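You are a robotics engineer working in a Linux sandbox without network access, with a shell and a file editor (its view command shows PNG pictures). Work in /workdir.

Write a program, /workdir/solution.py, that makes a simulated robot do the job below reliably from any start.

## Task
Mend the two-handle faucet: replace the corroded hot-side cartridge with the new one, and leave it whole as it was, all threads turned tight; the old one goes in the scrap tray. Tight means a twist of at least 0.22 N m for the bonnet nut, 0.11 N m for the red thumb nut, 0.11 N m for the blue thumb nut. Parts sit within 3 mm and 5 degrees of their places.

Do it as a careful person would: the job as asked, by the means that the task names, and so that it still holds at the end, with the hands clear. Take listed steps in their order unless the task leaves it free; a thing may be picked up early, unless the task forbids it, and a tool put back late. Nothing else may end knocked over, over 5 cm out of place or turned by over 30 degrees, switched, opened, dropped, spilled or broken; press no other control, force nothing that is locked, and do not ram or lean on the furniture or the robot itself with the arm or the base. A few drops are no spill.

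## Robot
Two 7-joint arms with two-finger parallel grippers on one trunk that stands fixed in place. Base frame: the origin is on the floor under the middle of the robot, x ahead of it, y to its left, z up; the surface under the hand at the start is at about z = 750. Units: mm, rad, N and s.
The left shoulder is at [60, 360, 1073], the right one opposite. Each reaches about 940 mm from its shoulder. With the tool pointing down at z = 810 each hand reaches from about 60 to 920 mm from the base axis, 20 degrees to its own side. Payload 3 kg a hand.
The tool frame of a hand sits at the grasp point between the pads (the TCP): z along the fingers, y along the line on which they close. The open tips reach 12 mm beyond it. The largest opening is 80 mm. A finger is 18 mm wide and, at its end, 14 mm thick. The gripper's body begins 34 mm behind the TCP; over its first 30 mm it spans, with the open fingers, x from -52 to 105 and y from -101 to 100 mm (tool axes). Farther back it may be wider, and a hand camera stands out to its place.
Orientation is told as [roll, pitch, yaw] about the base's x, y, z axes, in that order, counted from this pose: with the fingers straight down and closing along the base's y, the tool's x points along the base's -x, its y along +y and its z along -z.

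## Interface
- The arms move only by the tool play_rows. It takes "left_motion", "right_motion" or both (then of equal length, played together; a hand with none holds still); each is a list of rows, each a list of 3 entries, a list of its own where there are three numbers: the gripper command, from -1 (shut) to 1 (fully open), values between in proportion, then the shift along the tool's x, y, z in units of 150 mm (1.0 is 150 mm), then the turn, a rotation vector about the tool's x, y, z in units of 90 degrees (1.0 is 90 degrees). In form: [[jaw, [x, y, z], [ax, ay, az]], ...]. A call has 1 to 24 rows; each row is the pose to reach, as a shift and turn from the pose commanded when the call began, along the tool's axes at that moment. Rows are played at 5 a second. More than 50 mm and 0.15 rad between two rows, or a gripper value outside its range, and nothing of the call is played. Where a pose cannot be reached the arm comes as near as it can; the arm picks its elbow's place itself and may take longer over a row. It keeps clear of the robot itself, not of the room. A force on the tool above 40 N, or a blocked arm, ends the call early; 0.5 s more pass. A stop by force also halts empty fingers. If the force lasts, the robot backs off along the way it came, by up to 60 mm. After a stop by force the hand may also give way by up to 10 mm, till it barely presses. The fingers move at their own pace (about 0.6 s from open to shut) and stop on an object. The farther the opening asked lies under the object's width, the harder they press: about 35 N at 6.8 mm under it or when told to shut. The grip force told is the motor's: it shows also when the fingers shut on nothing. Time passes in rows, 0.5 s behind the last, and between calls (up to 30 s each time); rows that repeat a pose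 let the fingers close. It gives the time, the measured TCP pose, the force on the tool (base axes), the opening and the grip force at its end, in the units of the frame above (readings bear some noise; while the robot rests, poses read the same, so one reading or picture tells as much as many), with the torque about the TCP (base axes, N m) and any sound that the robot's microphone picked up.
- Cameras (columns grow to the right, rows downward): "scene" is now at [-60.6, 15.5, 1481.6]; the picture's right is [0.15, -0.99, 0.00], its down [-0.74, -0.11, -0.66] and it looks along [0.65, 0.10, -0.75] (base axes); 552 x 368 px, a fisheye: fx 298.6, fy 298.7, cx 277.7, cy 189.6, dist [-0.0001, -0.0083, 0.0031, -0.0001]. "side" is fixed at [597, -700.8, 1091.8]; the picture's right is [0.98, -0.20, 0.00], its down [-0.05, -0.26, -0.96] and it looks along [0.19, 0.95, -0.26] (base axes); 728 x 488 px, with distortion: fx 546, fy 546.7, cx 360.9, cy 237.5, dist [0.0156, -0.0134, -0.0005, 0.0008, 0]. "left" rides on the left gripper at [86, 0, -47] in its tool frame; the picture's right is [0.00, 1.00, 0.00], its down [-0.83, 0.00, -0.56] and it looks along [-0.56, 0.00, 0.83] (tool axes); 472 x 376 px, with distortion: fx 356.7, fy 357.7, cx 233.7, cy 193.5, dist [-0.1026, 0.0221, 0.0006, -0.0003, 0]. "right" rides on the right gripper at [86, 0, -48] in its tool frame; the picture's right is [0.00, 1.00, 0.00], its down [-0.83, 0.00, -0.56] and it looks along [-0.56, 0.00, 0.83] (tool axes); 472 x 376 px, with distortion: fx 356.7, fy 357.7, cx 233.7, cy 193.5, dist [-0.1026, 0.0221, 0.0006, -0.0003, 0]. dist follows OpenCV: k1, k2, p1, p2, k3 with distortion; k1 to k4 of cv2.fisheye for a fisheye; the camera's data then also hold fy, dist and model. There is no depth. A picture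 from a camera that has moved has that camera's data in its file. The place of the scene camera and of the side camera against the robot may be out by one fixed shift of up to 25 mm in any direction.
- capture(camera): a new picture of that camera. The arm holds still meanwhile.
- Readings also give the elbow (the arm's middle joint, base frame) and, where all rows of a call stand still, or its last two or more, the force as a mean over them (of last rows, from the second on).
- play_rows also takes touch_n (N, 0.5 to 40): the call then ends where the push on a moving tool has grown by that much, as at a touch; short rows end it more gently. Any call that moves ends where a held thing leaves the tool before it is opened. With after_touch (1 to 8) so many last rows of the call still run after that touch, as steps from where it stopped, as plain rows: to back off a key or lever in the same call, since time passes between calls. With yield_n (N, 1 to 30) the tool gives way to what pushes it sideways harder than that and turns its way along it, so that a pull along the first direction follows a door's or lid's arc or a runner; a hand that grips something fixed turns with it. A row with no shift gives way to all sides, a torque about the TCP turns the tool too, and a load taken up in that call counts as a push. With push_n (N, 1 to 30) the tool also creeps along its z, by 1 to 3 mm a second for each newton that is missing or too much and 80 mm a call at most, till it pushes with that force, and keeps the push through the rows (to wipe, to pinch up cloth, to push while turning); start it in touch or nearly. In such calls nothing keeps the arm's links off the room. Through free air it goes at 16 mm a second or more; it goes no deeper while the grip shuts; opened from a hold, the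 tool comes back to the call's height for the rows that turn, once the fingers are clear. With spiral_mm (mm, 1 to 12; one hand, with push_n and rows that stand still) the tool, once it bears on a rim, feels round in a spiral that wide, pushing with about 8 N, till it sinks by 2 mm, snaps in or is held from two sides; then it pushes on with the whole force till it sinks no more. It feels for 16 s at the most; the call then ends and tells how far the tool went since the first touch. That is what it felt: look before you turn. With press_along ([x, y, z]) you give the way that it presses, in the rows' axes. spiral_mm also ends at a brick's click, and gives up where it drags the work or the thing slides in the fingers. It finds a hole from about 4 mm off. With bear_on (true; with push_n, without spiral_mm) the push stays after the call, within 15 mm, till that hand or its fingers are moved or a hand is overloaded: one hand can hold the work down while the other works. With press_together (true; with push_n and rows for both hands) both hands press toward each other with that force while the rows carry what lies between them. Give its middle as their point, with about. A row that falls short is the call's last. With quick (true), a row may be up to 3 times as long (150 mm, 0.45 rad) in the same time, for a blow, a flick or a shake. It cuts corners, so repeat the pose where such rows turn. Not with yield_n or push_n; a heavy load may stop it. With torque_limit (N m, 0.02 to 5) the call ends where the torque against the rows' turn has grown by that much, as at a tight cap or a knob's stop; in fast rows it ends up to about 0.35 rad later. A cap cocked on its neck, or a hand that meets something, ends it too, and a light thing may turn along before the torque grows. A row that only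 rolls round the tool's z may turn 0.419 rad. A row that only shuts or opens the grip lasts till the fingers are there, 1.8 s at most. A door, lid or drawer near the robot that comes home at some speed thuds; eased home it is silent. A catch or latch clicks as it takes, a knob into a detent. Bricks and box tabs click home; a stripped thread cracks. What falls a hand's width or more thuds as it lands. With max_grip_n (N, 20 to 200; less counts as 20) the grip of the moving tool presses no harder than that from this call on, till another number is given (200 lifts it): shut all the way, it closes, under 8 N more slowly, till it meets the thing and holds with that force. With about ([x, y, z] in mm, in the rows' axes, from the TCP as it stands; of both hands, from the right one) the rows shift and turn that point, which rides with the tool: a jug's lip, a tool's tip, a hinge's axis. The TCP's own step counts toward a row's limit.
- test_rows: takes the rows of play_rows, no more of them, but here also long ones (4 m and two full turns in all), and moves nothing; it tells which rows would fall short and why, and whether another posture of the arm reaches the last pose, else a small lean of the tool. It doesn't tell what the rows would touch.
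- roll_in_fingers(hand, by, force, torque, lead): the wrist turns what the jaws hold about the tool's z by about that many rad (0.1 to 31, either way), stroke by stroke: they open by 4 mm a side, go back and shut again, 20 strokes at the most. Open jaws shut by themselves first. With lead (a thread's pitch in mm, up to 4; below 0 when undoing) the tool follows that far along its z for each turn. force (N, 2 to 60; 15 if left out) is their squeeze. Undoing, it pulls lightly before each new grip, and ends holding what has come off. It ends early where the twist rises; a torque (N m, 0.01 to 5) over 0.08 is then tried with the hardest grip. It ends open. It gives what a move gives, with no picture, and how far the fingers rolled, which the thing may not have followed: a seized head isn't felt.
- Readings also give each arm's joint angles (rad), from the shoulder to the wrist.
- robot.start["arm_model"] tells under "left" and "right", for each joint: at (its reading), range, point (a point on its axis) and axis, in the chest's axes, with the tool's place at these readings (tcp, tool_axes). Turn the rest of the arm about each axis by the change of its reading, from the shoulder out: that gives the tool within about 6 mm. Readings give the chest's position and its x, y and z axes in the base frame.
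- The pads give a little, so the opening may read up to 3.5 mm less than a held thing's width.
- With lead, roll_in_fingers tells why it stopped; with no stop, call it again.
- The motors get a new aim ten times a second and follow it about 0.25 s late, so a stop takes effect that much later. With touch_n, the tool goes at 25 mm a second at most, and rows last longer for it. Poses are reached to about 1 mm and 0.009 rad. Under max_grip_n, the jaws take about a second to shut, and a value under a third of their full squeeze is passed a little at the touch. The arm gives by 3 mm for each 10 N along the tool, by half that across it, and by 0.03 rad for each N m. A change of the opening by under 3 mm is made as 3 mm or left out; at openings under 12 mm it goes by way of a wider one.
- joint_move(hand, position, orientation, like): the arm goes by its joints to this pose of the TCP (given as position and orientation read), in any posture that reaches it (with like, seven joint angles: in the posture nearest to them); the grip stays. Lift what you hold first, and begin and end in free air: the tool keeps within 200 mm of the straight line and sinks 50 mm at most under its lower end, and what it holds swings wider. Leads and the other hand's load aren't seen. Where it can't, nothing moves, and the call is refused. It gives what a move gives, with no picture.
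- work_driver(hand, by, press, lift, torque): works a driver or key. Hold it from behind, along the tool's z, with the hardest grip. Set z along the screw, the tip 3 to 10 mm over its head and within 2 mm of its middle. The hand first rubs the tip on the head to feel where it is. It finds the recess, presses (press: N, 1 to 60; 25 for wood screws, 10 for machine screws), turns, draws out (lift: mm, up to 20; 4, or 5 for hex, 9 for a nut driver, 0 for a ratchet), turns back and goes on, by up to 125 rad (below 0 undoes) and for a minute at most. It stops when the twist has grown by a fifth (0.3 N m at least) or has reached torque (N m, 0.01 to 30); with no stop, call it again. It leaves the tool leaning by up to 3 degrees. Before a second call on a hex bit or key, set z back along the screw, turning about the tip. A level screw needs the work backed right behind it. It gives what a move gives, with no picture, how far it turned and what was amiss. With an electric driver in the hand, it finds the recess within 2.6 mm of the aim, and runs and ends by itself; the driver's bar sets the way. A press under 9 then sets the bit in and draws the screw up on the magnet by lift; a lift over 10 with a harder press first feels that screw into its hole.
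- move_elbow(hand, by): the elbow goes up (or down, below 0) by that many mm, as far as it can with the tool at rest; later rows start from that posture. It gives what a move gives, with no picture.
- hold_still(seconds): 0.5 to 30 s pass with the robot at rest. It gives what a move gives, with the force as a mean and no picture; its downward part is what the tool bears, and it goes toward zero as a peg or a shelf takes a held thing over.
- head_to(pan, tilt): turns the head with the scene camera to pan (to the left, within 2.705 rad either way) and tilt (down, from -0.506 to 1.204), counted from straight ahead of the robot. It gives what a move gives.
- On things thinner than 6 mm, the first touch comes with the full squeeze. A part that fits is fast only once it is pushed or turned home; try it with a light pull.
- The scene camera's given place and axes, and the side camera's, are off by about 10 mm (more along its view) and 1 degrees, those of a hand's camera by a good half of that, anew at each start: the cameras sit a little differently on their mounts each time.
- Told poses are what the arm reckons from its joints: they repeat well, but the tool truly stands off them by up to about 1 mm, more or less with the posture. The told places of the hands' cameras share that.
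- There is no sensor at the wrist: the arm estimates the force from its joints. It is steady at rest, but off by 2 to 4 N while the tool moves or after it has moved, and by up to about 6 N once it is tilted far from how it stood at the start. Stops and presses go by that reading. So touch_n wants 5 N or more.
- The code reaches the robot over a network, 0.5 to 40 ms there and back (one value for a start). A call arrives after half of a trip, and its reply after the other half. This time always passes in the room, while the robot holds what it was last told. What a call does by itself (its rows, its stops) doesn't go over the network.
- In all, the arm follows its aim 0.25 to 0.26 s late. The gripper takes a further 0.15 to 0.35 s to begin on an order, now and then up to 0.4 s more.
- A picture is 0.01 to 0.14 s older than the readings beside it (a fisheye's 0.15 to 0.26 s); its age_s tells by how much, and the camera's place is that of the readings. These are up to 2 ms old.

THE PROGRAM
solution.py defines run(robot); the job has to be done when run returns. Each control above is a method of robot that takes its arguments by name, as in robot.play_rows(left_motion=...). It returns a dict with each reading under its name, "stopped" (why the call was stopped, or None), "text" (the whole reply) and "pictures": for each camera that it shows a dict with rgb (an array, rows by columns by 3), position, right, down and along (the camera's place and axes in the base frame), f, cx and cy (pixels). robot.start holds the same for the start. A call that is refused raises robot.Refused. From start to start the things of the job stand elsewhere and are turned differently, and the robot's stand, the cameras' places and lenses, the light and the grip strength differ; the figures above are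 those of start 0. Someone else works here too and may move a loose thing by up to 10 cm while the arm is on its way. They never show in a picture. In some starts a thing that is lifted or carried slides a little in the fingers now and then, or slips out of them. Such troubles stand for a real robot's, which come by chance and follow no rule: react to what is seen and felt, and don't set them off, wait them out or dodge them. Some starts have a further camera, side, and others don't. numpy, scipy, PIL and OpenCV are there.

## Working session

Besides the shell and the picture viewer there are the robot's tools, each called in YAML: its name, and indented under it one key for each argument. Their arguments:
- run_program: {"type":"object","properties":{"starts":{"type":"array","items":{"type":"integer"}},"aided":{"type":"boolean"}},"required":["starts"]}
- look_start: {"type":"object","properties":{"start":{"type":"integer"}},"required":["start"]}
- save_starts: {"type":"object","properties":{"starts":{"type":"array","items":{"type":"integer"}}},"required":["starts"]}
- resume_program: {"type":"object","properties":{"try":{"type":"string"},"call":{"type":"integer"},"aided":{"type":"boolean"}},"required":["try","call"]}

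Start 0 reads:
clock: 0.0
left_position: [540.2, 257.8, 1113.0]
left_orientation: [0.0, 0.0, -0.002]
left_ft_force: [0.0, 0.0, 0.0]
left_moment: [0.0, 0.0, 0.0]
left_finger_gap: 80.0
left_finger_force: 0.0
left_joint angles: [0.108, -0.201, 0.096, 2.185, 0.021, 1.155, 0.192]
left_elbow: [76.0, 350.0, 1399.0]
right_position: [526.6, -177.7, 1133.0]
right_orientation: [0.0, 0.0, 0.0]
right_ft_force: [0.0, 0.0, 0.0]
right_moment: [0.0, 0.0, 0.0]
right_finger_gap: 80.0
right_finger_force: 0.0
right_joint angles: [0.271, -0.182, 0.096, 2.112, 0.019, 1.21, 0.358]
right_elbow: [81.2, -346.0, 1398.9]
chest position: [-0.0, 0.1, 1073.0]
chest axes: [[1.0, 0.0, 0.0], [0.0, 1.0, 0.0], [0.0, 0.0, 1.0]]
head pan, tilt: [0.148, 0.852]
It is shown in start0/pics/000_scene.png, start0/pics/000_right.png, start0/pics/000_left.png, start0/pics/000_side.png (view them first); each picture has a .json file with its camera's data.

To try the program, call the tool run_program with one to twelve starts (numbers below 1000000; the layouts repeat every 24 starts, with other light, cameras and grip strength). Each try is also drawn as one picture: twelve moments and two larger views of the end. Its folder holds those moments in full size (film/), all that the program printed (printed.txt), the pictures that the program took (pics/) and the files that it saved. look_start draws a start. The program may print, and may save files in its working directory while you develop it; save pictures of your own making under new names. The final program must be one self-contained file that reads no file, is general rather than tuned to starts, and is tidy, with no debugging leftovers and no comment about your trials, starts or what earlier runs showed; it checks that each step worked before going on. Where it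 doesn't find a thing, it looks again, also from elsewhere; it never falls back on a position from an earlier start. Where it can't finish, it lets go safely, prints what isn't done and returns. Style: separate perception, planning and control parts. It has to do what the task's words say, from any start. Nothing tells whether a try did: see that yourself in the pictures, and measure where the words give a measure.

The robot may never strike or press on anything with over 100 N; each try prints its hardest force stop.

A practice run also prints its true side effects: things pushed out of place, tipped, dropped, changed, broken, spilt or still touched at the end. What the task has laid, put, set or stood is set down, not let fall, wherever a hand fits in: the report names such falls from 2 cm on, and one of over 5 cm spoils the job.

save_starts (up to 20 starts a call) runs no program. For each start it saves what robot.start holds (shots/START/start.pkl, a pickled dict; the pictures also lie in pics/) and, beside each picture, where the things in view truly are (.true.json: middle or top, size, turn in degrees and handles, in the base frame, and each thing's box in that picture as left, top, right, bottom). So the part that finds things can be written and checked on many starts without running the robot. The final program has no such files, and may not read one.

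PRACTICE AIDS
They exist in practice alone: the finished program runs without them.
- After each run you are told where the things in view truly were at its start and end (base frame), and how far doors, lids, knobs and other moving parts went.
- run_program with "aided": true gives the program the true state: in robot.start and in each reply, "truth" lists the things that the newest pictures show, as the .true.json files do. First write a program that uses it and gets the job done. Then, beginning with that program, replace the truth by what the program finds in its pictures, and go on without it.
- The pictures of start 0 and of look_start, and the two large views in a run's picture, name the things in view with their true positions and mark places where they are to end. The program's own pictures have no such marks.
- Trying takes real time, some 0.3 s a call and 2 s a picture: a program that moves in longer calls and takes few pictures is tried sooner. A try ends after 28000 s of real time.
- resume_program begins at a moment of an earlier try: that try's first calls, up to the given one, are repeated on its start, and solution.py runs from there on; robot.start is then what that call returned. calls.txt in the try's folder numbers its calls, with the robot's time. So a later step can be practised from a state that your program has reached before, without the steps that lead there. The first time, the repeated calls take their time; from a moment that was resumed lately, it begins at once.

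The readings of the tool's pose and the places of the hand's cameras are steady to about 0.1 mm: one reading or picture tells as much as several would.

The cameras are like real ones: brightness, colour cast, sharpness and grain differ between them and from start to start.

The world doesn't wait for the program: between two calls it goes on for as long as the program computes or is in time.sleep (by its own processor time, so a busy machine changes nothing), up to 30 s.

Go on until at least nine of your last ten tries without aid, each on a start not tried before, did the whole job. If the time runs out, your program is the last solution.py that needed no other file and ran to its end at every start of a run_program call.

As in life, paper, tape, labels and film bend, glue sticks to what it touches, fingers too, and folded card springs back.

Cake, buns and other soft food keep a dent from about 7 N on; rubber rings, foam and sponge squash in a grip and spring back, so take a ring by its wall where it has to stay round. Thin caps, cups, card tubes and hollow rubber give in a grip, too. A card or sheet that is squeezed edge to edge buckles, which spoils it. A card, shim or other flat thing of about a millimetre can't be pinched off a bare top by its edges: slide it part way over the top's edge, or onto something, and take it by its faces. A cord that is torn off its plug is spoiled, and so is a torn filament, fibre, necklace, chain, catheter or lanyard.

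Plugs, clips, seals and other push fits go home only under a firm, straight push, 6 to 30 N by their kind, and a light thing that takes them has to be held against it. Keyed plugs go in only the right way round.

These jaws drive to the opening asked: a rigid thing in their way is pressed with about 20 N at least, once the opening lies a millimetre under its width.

```bash
cd /workdir; ls -laR . | head -50; cat start0/pics/*.json | head -200; nproc; free -g; python3 -V
```

```text
.:
total 16
drwxr-xr-x  4 agent agent 4096 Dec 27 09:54 .
drwxr-xr-x 22 root  root  4096 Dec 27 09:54 ..
drwxr-xr-x  2 agent agent 4096 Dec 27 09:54 pics
drwxr-xr-x  3 agent agent 4096 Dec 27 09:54 start0

./pics:
total 8
drwxr-xr-x 2 agent agent 4096 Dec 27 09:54 .
drwxr-xr-x 4 agent agent 4096 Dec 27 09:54 ..

./start0:
total 12
drwxr-xr-x 3 agent agent 4096 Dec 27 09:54 .
drwxr-xr-x 4 agent agent 4096 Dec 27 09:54 ..
drwxr-xr-x 2 agent agent 4096 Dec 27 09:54 pics

./start0/pics:
total 1320
drwxr-xr-x 2 agent agent   4096 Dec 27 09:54 .
drwxr-xr-x 3 agent agent   4096 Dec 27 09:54 ..
-rw-r--r-- 1 agent agent    273 Jan  1  1970 000_left.json
-rw-r--r-- 1 agent agent 244757 Jan  1  1970 000_left.png
-rw-r--r-- 1 agent agent    271 Jan  1  1970 000_right.json
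-rw-r--r-- 1 agent agent 250879 Jan  1  1970 000_right.png
-rw-r--r-- 1 agent agent    273 Jan  1  1970 000_scene.json
-rw-r--r-- 1 agent agent 323554 Jan  1  1970 000_scene.png
-rw-r--r-- 1 agent agent    274 Jan  1  1970 000_side.json
-rw-r--r-- 1 agent agent 500985 Jan  1  1970 000_side.png
{"position": [453.7, 258.8, 1160.4], "right": [0.0021, 1.0, -0.0001], "down": [0.8263, -0.0016, 0.5631], "along": [0.5631, -0.0012, -0.8263], "f": 356.7, "cx": 233.7, "cy": 193.5, "fy": 357.7, "dist": [-0.1026, 0.0221, 0.0006, -0.0003, 0], "model": "radial", "age_s": 0.05}{"position": [441.8, -177.8, 1180.4], "right": [0.0013, 1.0, -0.0003], "down": [0.827, -0.0008, 0.5622], "along": [0.5622, -0.001, -0.827], "f": 356.7, "cx": 233.7, "cy": 193.5, "fy": 357.7, "dist": [-0.1026, 0.0221, 0.0006, -0.0003, 0], "model": "radial", "age_s": 0.03}{"position": [-60.6, 15.5, 1481.6], "right": [0.1486, -0.9889, 0.0], "down": [-0.7438, -0.1118, -0.6589], "along": [0.6516, 0.0979, -0.7522], "f": 298.6, "cx": 277.7, "cy": 189.6, "fy": 298.7, "dist": [-0.0001, -0.0083, 0.0031, -0.0001], "model": "fisheye", "age_s": 0.223}{"position": [597.0, -700.8, 1091.8], "right": [0.9806, -0.1958, 0.0], "down": [-0.0514, -0.2573, -0.965], "along": [0.189, 0.9463, -0.2624], "f": 546.0, "cx": 360.9, "cy": 237.5, "fy": 546.7, "dist": [0.0156, -0.0134, -0.0005, 0.0008, 0], "model": "radial", "age_s": 0.024}2
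               total        used        free      shared  buff/cache   available
Mem:               3           0           3           0           0           3
Swap:              0           0           0
Python 3.13.15
```

View /workdir/start0/pics/000_scene.png

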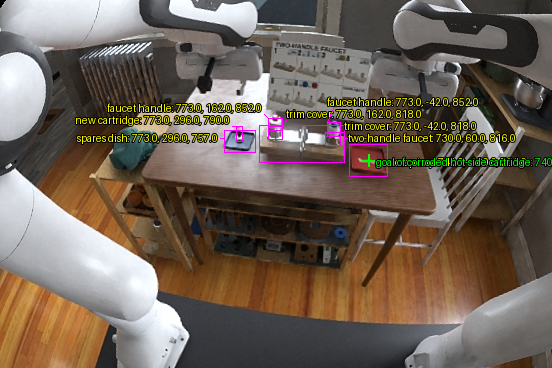

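View /workdir/start0/pics/000_right.png

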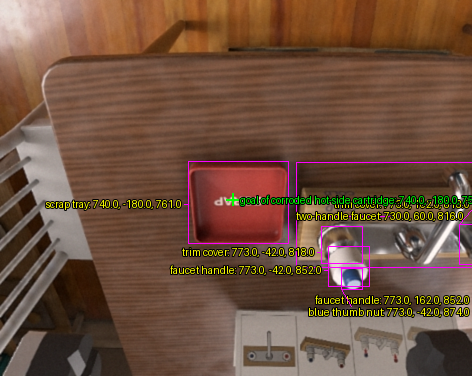

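View /workdir/start0/pics/000_left.png

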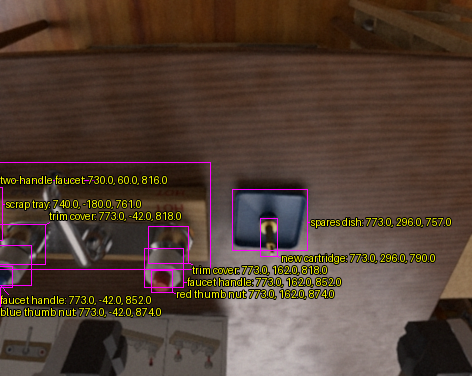

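View /workdir/start0/pics/000_side.png

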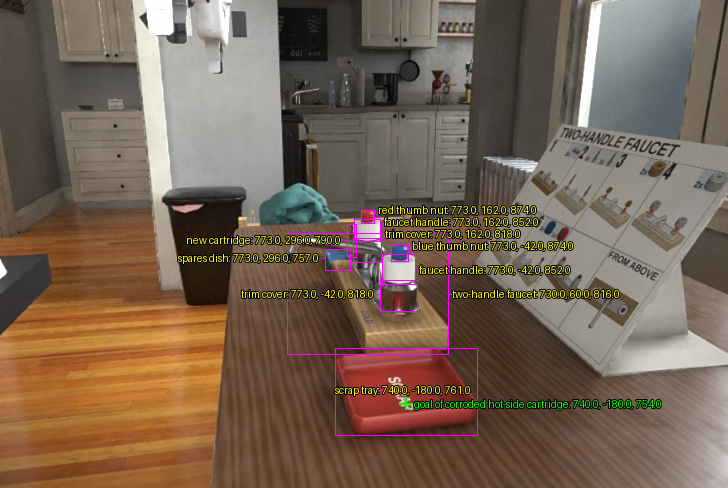

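save_starts:
  starts: [0,1,2,3,4,5,6,7,8,9,10,11]

```text
shots/0: start.pkl, pics/000_scene.true.json, pics/000_right.true.json, pics/000_left.true.json, pics/000_side.true.json
shots/1: start.pkl, pics/000_scene.true.json, pics/000_right.true.json, pics/000_left.true.json, pics/000_side.true.json
shots/2: start.pkl, pics/000_scene.true.json, pics/000_right.true.json, pics/000_left.true.json, pics/000_side.true.json
shots/3: start.pkl, pics/000_scene.true.json, pics/000_right.true.json, pics/000_left.true.json, pics/000_side.true.json
shots/4: start.pkl, pics/000_scene.true.json, pics/000_right.true.json, pics/000_left.true.json, pics/000_side.true.json
shots/5: start.pkl, pics/000_scene.true.json, pics/000_right.true.json, pics/000_left.true.json, pics/000_side.true.json
shots/6: start.pkl, pics/000_scene.true.json, pics/000_right.true.json, pics/000_left.true.json, pics/000_side.true.json
shots/7: start.pkl, pics/000_scene.true.json, pics/000_right.true.json, pics/000_left.true.json, pics/000_side.true.json
shots/8: start.pkl, pics/000_scene.true.json, pics/000_right.true.json, pics/000_left.true.json, pics/000_side.true.json
shots/9: start.pkl, pics/000_scene.true.json, pics/000_right.true.json, pics/000_left.true.json, pics/000_side.true.json
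shots/10: start.pkl, pics/000_scene.true.json, pics/000_right.true.json, pics/000_left.true.json, pics/000_side.true.json
shots/11: start.pkl, pics/000_scene.true.json, pics/000_right.true.json, pics/000_left.true.json, pics/000_side.true.json
```

```bash
cd /workdir; ls -R shots/0; for f in shots/0/pics/*.true.json; do echo $f; cat $f; echo; done; python3 -c "
import pickle
d=pickle.load(open('shots/0/start.pkl','rb'))
for k,v in d.items():
    if k=='pictures':
        for c,p in v.items(): print(c,{a:(b if a!='rgb' else b.shape) for a,b in p.items()})
    else: print(k,':',v)
"
```

```text
shots/0:
pics
start.pkl

shots/0/pics:
000_left.json
000_left.png
000_left.true.json
000_right.json
000_right.png
000_right.true.json
000_scene.json
000_scene.png
000_scene.true.json
000_side.json
000_side.png
000_side.true.json
shots/0/pics/000_left.true.json
{"time_s": 0.0, "things": [{"name": "two-handle faucet", "centre": [730.0, 60.0, 816.0], "size": [300.0, 196.0, 131.0], "yaw": -90.0, "tilt": 0, "foot_top_z": [750.0, 881.0], "box": [-12, 162, 210, 269]}, {"name": "new cartridge", "centre": [773.0, 296.0, 790.0], "size": [24.0, 24.0, 73.0], "yaw": -3.0, "tilt": 0, "foot_top_z": [754.0, 827.0], "box": [260, 218, 277, 256]}, {"name": "trim cover", "centre": [773.0, 162.0, 818.0], "size": [49.0, 49.0, 33.0], "yaw": -90.0, "tilt": 0, "foot_top_z": [802.0, 835.0], "box": [148, 226, 188, 263]}, {"name": "faucet handle", "centre": [773.0, 162.0, 852.0], "size": [44.0, 44.0, 27.0], "yaw": -90.0, "tilt": 0, "foot_top_z": [839.0, 866.0], "box": [144, 248, 183, 287]}, {"name": "trim cover", "centre": [773.0, -42.0, 818.0], "size": [49.0, 49.0, 33.0], "yaw": -90.0, "tilt": 0, "foot_top_z": [802.0, 835.0], "box": [-1, 224, 45, 264]}, {"name": "faucet handle", "centre": [773.0, -42.0, 852.0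], "size": [44.0, 44.0, 27.0], "yaw": -90.0, "tilt": 0, "foot_top_z": [839.0, 866.0], "box": [-14, 245, 31, 285]}, {"name": "red thumb nut", "centre": [773.0, 162.0, 874.0], "size": [22.0, 22.0, 17.0], "yaw": -90.0, "tilt": 0, "foot_top_z": [866.0, 883.0], "box": [151, 270, 172, 292]}, {"name": "blue thumb nut", "centre": [773.0, -42.0, 874.0], "size": [22.0, 22.0, 17.0], "yaw": -90.0, "tilt": 0, "foot_top_z": [866.0, 883.0], "box": [-12, 266, 12, 287]}, {"name": "scrap tray inside", "top": [740.0, -180.0, 754.0], "size": [124.0, 124.0], "yaw": -90.0}, {"name": "spares dish", "centre": [773.0, 296.0, 757.0], "size": [100.0, 100.0, 14.0], "yaw": -93.0, "tilt": 0, "foot_top_z": [750.0, 764.0], "box": [232, 189, 307, 250]}, {"name": "scrap tray", "centre": [740.0, -180.0, 761.0], "size": [130.0, 130.0, 22.0], "yaw": -90.0, "tilt": 0, "foot_top_z": [750.0, 772.0], "box": [-17, 187, 2, 240]}]}
shots/0/pics/000_right.true.json
{"time_s": 0.0, "things": [{"name": "two-handle faucet", "centre": [730.0, 60.0, 816.0], "size": [300.0, 196.0, 131.0], "yaw": -90.0, "tilt": 0, "foot_top_z": [750.0, 881.0], "box": [296, 162, 484, 267]}, {"name": "new cartridge", "centre": [773.0, 296.0, 790.0], "size": [24.0, 24.0, 73.0], "yaw": -3.0, "tilt": 0, "foot_top_z": [754.0, 827.0]}, {"name": "trim cover", "centre": [773.0, 162.0, 818.0], "size": [49.0, 49.0, 33.0], "yaw": -90.0, "tilt": 0, "foot_top_z": [802.0, 835.0], "box": [459, 224, 484, 264]}, {"name": "faucet handle", "centre": [773.0, 162.0, 852.0], "size": [44.0, 44.0, 27.0], "yaw": -90.0, "tilt": 0, "foot_top_z": [839.0, 866.0], "box": [475, 249, 484, 273]}, {"name": "trim cover", "centre": [773.0, -42.0, 818.0], "size": [49.0, 49.0, 33.0], "yaw": -90.0, "tilt": 0, "foot_top_z": [802.0, 835.0], "box": [321, 226, 362, 263]}, {"name":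 "faucet handle", "centre": [773.0, -42.0, 852.0], "size": [44.0, 44.0, 27.0], "yaw": -90.0, "tilt": 0, "foot_top_z": [839.0, 866.0], "box": [328, 246, 369, 286]}, {"name": "red thumb nut", "centre": [773.0, 162.0, 874.0], "size": [22.0, 22.0, 17.0], "yaw": -90.0, "tilt": 0, "foot_top_z": [866.0, 883.0]}, {"name": "blue thumb nut", "centre": [773.0, -42.0, 874.0], "size": [22.0, 22.0, 17.0], "yaw": -90.0, "tilt": 0, "foot_top_z": [866.0, 883.0], "box": [341, 268, 362, 289]}, {"name": "scrap tray inside", "top": [740.0, -180.0, 754.0], "size": [124.0, 124.0], "yaw": -90.0}, {"name": "spares dish", "centre": [773.0, 296.0, 757.0], "size": [100.0, 100.0, 14.0], "yaw": -93.0, "tilt": 0, "foot_top_z": [750.0, 764.0]}, {"name": "scrap tray", "centre": [740.0, -180.0, 761.0], "size": [130.0, 130.0, 22.0], "yaw": -90.0, "tilt": 0, "foot_top_z": [750.0, 772.0], "box": [188, 161, 288, 243]}]}
shots/0/pics/000_scene.true.json
{"time_s": 0.0, "things": [{"name": "two-handle faucet", "centre": [730.0, 60.0, 816.0], "size": [300.0, 196.0, 131.0], "yaw": -90.0, "tilt": 0, "foot_top_z": [750.0, 881.0], "box": [259, 125, 344, 162]}, {"name": "new cartridge", "centre": [773.0, 296.0, 790.0], "size": [24.0, 24.0, 73.0], "yaw": -3.0, "tilt": 0, "foot_top_z": [754.0, 827.0], "box": [236, 126, 242, 141]}, {"name": "trim cover", "centre": [773.0, 162.0, 818.0], "size": [49.0, 49.0, 33.0], "yaw": -90.0, "tilt": 0, "foot_top_z": [802.0, 835.0], "box": [268, 126, 282, 139]}, {"name": "faucet handle", "centre": [773.0, 162.0, 852.0], "size": [44.0, 44.0, 27.0], "yaw": -90.0, "tilt": 0, "foot_top_z": [839.0, 866.0], "box": [268, 118, 282, 130]}, {"name": "trim cover", "centre": [773.0, -42.0, 818.0], "size": [49.0, 49.0, 33.0], "yaw": -90.0, "tilt": 0, "foot_top_z": [802.0, 835.0], "box": [325, 132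, 340, 145]}, {"name": "faucet handle", "centre": [773.0, -42.0, 852.0], "size": [44.0, 44.0, 27.0], "yaw": -90.0, "tilt": 0, "foot_top_z": [839.0, 866.0], "box": [327, 122, 340, 136]}, {"name": "red thumb nut", "centre": [773.0, 162.0, 874.0], "size": [22.0, 22.0, 17.0], "yaw": -90.0, "tilt": 0, "foot_top_z": [866.0, 883.0]}, {"name": "blue thumb nut", "centre": [773.0, -42.0, 874.0], "size": [22.0, 22.0, 17.0], "yaw": -90.0, "tilt": 0, "foot_top_z": [866.0, 883.0]}, {"name": "scrap tray inside", "top": [740.0, -180.0, 754.0], "size": [124.0, 124.0], "yaw": -90.0}, {"name": "spares dish", "centre": [773.0, 296.0, 757.0], "size": [100.0, 100.0, 14.0], "yaw": -93.0, "tilt": 0, "foot_top_z": [750.0, 764.0], "box": [224, 130, 255, 152]}, {"name": "scrap tray", "centre": [740.0, -180.0, 761.0], "size": [130.0, 130.0, 22.0], "yaw": -90.0, "tilt": 0, "foot_top_z": [750.0, 772.0], "box": [349, 144, 387, 176]}]}
shots/0/pics/000_side.true.json
{"time_s": 0.0, "things": [{"name": "two-handle faucet", "centre": [730.0, 60.0, 816.0], "size": [300.0, 196.0, 131.0], "yaw": -90.0, "tilt": 0, "foot_top_z": [750.0, 881.0], "box": [287, 233, 448, 354]}, {"name": "new cartridge", "centre": [773.0, 296.0, 790.0], "size": [24.0, 24.0, 73.0], "yaw": -3.0, "tilt": 0, "foot_top_z": [754.0, 827.0], "box": [347, 224, 356, 257]}, {"name": "trim cover", "centre": [773.0, 162.0, 818.0], "size": [49.0, 49.0, 33.0], "yaw": -90.0, "tilt": 0, "foot_top_z": [802.0, 835.0], "box": [353, 238, 381, 262]}, {"name": "faucet handle", "centre": [773.0, 162.0, 852.0], "size": [44.0, 44.0, 27.0], "yaw": -90.0, "tilt": 0, "foot_top_z": [839.0, 866.0], "box": [354, 219, 380, 241]}, {"name": "trim cover", "centre": [773.0, -42.0, 818.0], "size": [49.0, 49.0, 33.0], "yaw": -90.0, "tilt": 0, "foot_top_z": [802.0, 835.0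], "box": [380, 280, 417, 311]}, {"name": "faucet handle", "centre": [773.0, -42.0, 852.0], "size": [44.0, 44.0, 27.0], "yaw": -90.0, "tilt": 0, "foot_top_z": [839.0, 866.0], "box": [382, 254, 415, 284]}, {"name": "red thumb nut", "centre": [773.0, 162.0, 874.0], "size": [22.0, 22.0, 17.0], "yaw": -90.0, "tilt": 0, "foot_top_z": [866.0, 883.0], "box": [361, 210, 374, 223]}, {"name": "blue thumb nut", "centre": [773.0, -42.0, 874.0], "size": [22.0, 22.0, 17.0], "yaw": -90.0, "tilt": 0, "foot_top_z": [866.0, 883.0], "box": [391, 244, 408, 261]}, {"name": "scrap tray inside", "top": [740.0, -180.0, 754.0], "size": [124.0, 124.0], "yaw": -90.0}, {"name": "spares dish", "centre": [773.0, 296.0, 757.0], "size": [100.0, 100.0, 14.0], "yaw": -93.0, "tilt": 0, "foot_top_z": [750.0, 764.0], "box": [325, 249, 350, 270]}, {"name": "scrap tray", "centre": [740.0, -180.0, 761.0], "size": [130.0, 130.0, 22.0], "yaw": -90.0, "tilt": 0, "foot_top_z": [750.0, 772.0], "box": [335, 348, 477, 435]}]}
stopped : None
text : clock: 0.0
left_position: [540.2, 257.8, 1113.0]
left_orientation: [0.0, 0.0, -0.002]
left_ft_force: [0.0, 0.0, 0.0]
left_moment: [0.0, 0.0, 0.0]
left_finger_gap: 80.0
left_finger_force: 0.0
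left_joint angles: [0.108, -0.201, 0.096, 2.185, 0.021, 1.155, 0.192]
left_elbow: [76.0, 350.0, 1399.0]
right_position: [526.6, -177.7, 1133.0]
right_orientation: [0.0, 0.0, 0.0]
right_ft_force: [0.0, 0.0, 0.0]
right_moment: [0.0, 0.0, 0.0]
right_finger_gap: 80.0
right_finger_force: 0.0
right_joint angles: [0.271, -0.182, 0.096, 2.112, 0.019, 1.21, 0.358]
right_elbow: [81.2, -346.0, 1398.9]
chest position: [-0.0, 0.1, 1073.0]
chest axes: [[1.0, 0.0, 0.0], [0.0, 1.0, 0.0], [0.0, 0.0, 1.0]]
head pan, tilt: [0.148, 0.852]
clock : 0.0
left_position : [540.2, 257.8, 1113.0]
left_orientation : [0.0, 0.0, -0.002]
left_ft_force : [0.0, 0.0, 0.0]
left_moment : [0.0, 0.0, 0.0]
left_finger_gap : 80.0
left_finger_force : 0.0
left_joint angles : [0.108, -0.201, 0.096, 2.185, 0.021, 1.155, 0.192]
left_elbow : [76.0, 350.0, 1399.0]
right_position : [526.6, -177.7, 1133.0]
right_orientation : [0.0, 0.0, 0.0]
right_ft_force : [0.0, 0.0, 0.0]
right_moment : [0.0, 0.0, 0.0]
right_finger_gap : 80.0
right_finger_force : 0.0
right_joint angles : [0.271, -0.182, 0.096, 2.112, 0.019, 1.21, 0.358]
right_elbow : [81.2, -346.0, 1398.9]
chest position : [-0.0, 0.1, 1073.0]
chest axes : [[1.0, 0.0, 0.0], [0.0, 1.0, 0.0], [0.0, 0.0, 1.0]]
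head pan, tilt : [0.148, 0.852]
scene {'position': array([ -60.6,   15.5, 1481.6]), 'right': array([ 0.1486, -0.9889,  0.    ]), 'down': array([-0.7438, -0.1118, -0.6589]), 'along': array([ 0.6516,  0.0979, -0.7522]), 'f': 298.6, 'cx': 277.7, 'cy': 189.6, 'fy': 298.7, 'dist': array([-0.0001, -0.0083,  0.0031, -0.0001]), 'model': 'fisheye', 'age_s': 0.223, 'rgb': (368, 552, 3)}
right {'position': array([ 441.8, -177.8, 1180.4]), 'right': array([ 1.3e-03,  1.0e+00, -3.0e-04]), 'down': array([ 8.270e-01, -8.000e-04,  5.622e-01]), 'along': array([ 0.5622, -0.001 , -0.827 ]), 'f': 356.7, 'cx': 233.7, 'cy': 193.5, 'fy': 357.7, 'dist': array([-0.1026,  0.0221,  0.0006, -0.0003,  0.    ]), 'model': 'radial', 'age_s': 0.03, 'rgb': (376, 472, 3)}
left {'position': array([ 453.7,  258.8, 1160.4]), 'right': array([ 2.1e-03,  1.0e+00, -1.0e-04]), 'down': array([ 0.8263, -0.0016,  0.5631]), 'along': array([ 0.5631, -0.0012, -0.8263]), 'f': 356.7, 'cx': 233.7, 'cy': 193.5, 'fy': 357.7, 'dist': array([-0.1026,  0.0221,  0.0006, -0.0003,  0.    ]), 'model': 'radial', 'age_s': 0.05, 'rgb': (376, 472, 3)}
side {'position': array([ 597. , -700.8, 1091.8]), 'right': array([ 0.9806, -0.1958,  0.    ]), 'down': array([-0.0514, -0.2573, -0.965 ]), 'along': array([ 0.189 ,  0.9463, -0.2624]), 'f': 546.0, 'cx': 360.9, 'cy': 237.5, 'fy': 546.7, 'dist': array([ 0.0156, -0.0134, -0.0005,  0.0008,  0.    ]), 'model': 'radial', 'age_s': 0.024, 'rgb': (488, 728, 3)}
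arm_model : {'left': {'at': [0.10821, -0.20106, 0.09529, 2.18533, 0.02042, 1.15628, 0.19216], 'range': [[-2.86234, 2.86234], [-1.72788, 1.72788], [-2.86234, 2.86234], [0.10472, 3.03687], [-2.86234, 2.86234], [-0.57596, 3.12414], [-3.64774, 2.07694]], 'point': [[60.0, 360.0, 0.0], [60.0, 360.0, 0.0], [-2.8, 366.8, 309.6], [76.4, 350.3, 326.0], [453.6, 274.8, 247.0], [453.6, 274.8, 247.0], [540.0, 257.9, 140.0]], 'axis': [[0.0, 0.0, -1.0], [0.1081, 0.9941, 0.0], [0.1986, -0.0216, -0.9798], [0.2002, 0.9796, 0.019], [-0.8984, 0.1758, 0.4025], [0.1922, 0.9814, 0.0003], [-0.0004, -0.0002, 1.0]], 'slides': [False, False, False, False, False, False, False], 'tcp': [540.1, 257.9, 40.0], 'tool_axes': [[-1.0, 0.0013, -0.0004], [0.0013, 1.0, 0.0002], [0.0004, 0.0002, -1.0]]}, 'right': {'at': [0.27, -0.18064, 0.09564, 2.1122, 0.01833, 1.21021, 0.35797], 'range': [[-2.86234, 2.86234], [-1.72788, 1.72788], [-2.86234, 2.86234], [0.10472, 3.03687], [-2.86234, 2.86234], [-0.57596, 3.12414], [-3.64774, 2.07694]], 'point': [[60.0, -360.0, 0.0], [60.0, -360.0, 0.0], [5.3, -375.1, 310.9], [81.0, -346.0, 325.6], [444.3, -208.7, 267.0], [444.3, -208.7, 267.0], [526.7, -177.9, 159.9]], 'axis': [[0.0, 0.0, 1.0], [-0.2667, 0.9638, 0.0], [-0.1732, -0.0479, 0.9837], [-0.356, 0.9343, -0.0172], [0.8763, 0.3273, -0.3536], [-0.3499, 0.9368, 0.0001], [-0.0008, -0.0002, -1.0]], 'slides': [False, False, False, False, False, False, False], 'tcp': [526.6, -177.9, 59.9], 'tool_axes': [[-1.0, 0.0006, 0.0008], [0.0006, 1.0, -0.0002], [-0.0008, -0.0002, -1.0]]}}
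```

save_starts:
  starts: [12,13,14,15,16,17,18,19,20,21,22,23]

```text
shots/12: start.pkl, pics/000_scene.true.json, pics/000_right.true.json, pics/000_left.true.json, pics/000_side.true.json
shots/13: start.pkl, pics/000_scene.true.json, pics/000_right.true.json, pics/000_left.true.json, pics/000_side.true.json
shots/14: start.pkl, pics/000_scene.true.json, pics/000_right.true.json, pics/000_left.true.json, pics/000_side.true.json
shots/15: start.pkl, pics/000_scene.true.json, pics/000_right.true.json, pics/000_left.true.json, pics/000_side.true.json
shots/16: start.pkl, pics/000_scene.true.json, pics/000_right.true.json, pics/000_left.true.json, pics/000_side.true.json
shots/17: start.pkl, pics/000_scene.true.json, pics/000_right.true.json, pics/000_left.true.json, pics/000_side.true.json
shots/18: start.pkl, pics/000_scene.true.json, pics/000_right.true.json, pics/000_left.true.json, pics/000_side.true.json
shots/19: start.pkl, pics/000_scene.true.json, pics/000_right.true.json, pics/000_left.true.json, pics/000_side.true.json
shots/20: start.pkl, pics/000_scene.true.json, pics/000_right.true.json, pics/000_left.true.json, pics/000_side.true.json
shots/21: start.pkl, pics/000_scene.true.json, pics/000_right.true.json, pics/000_left.true.json, pics/000_side.true.json
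shots/22: start.pkl, pics/000_scene.true.json, pics/000_right.true.json, pics/000_left.true.json, pics/000_side.true.json
shots/23: start.pkl, pics/000_scene.true.json, pics/000_right.true.json, pics/000_left.true.json, pics/000_side.true.json
```

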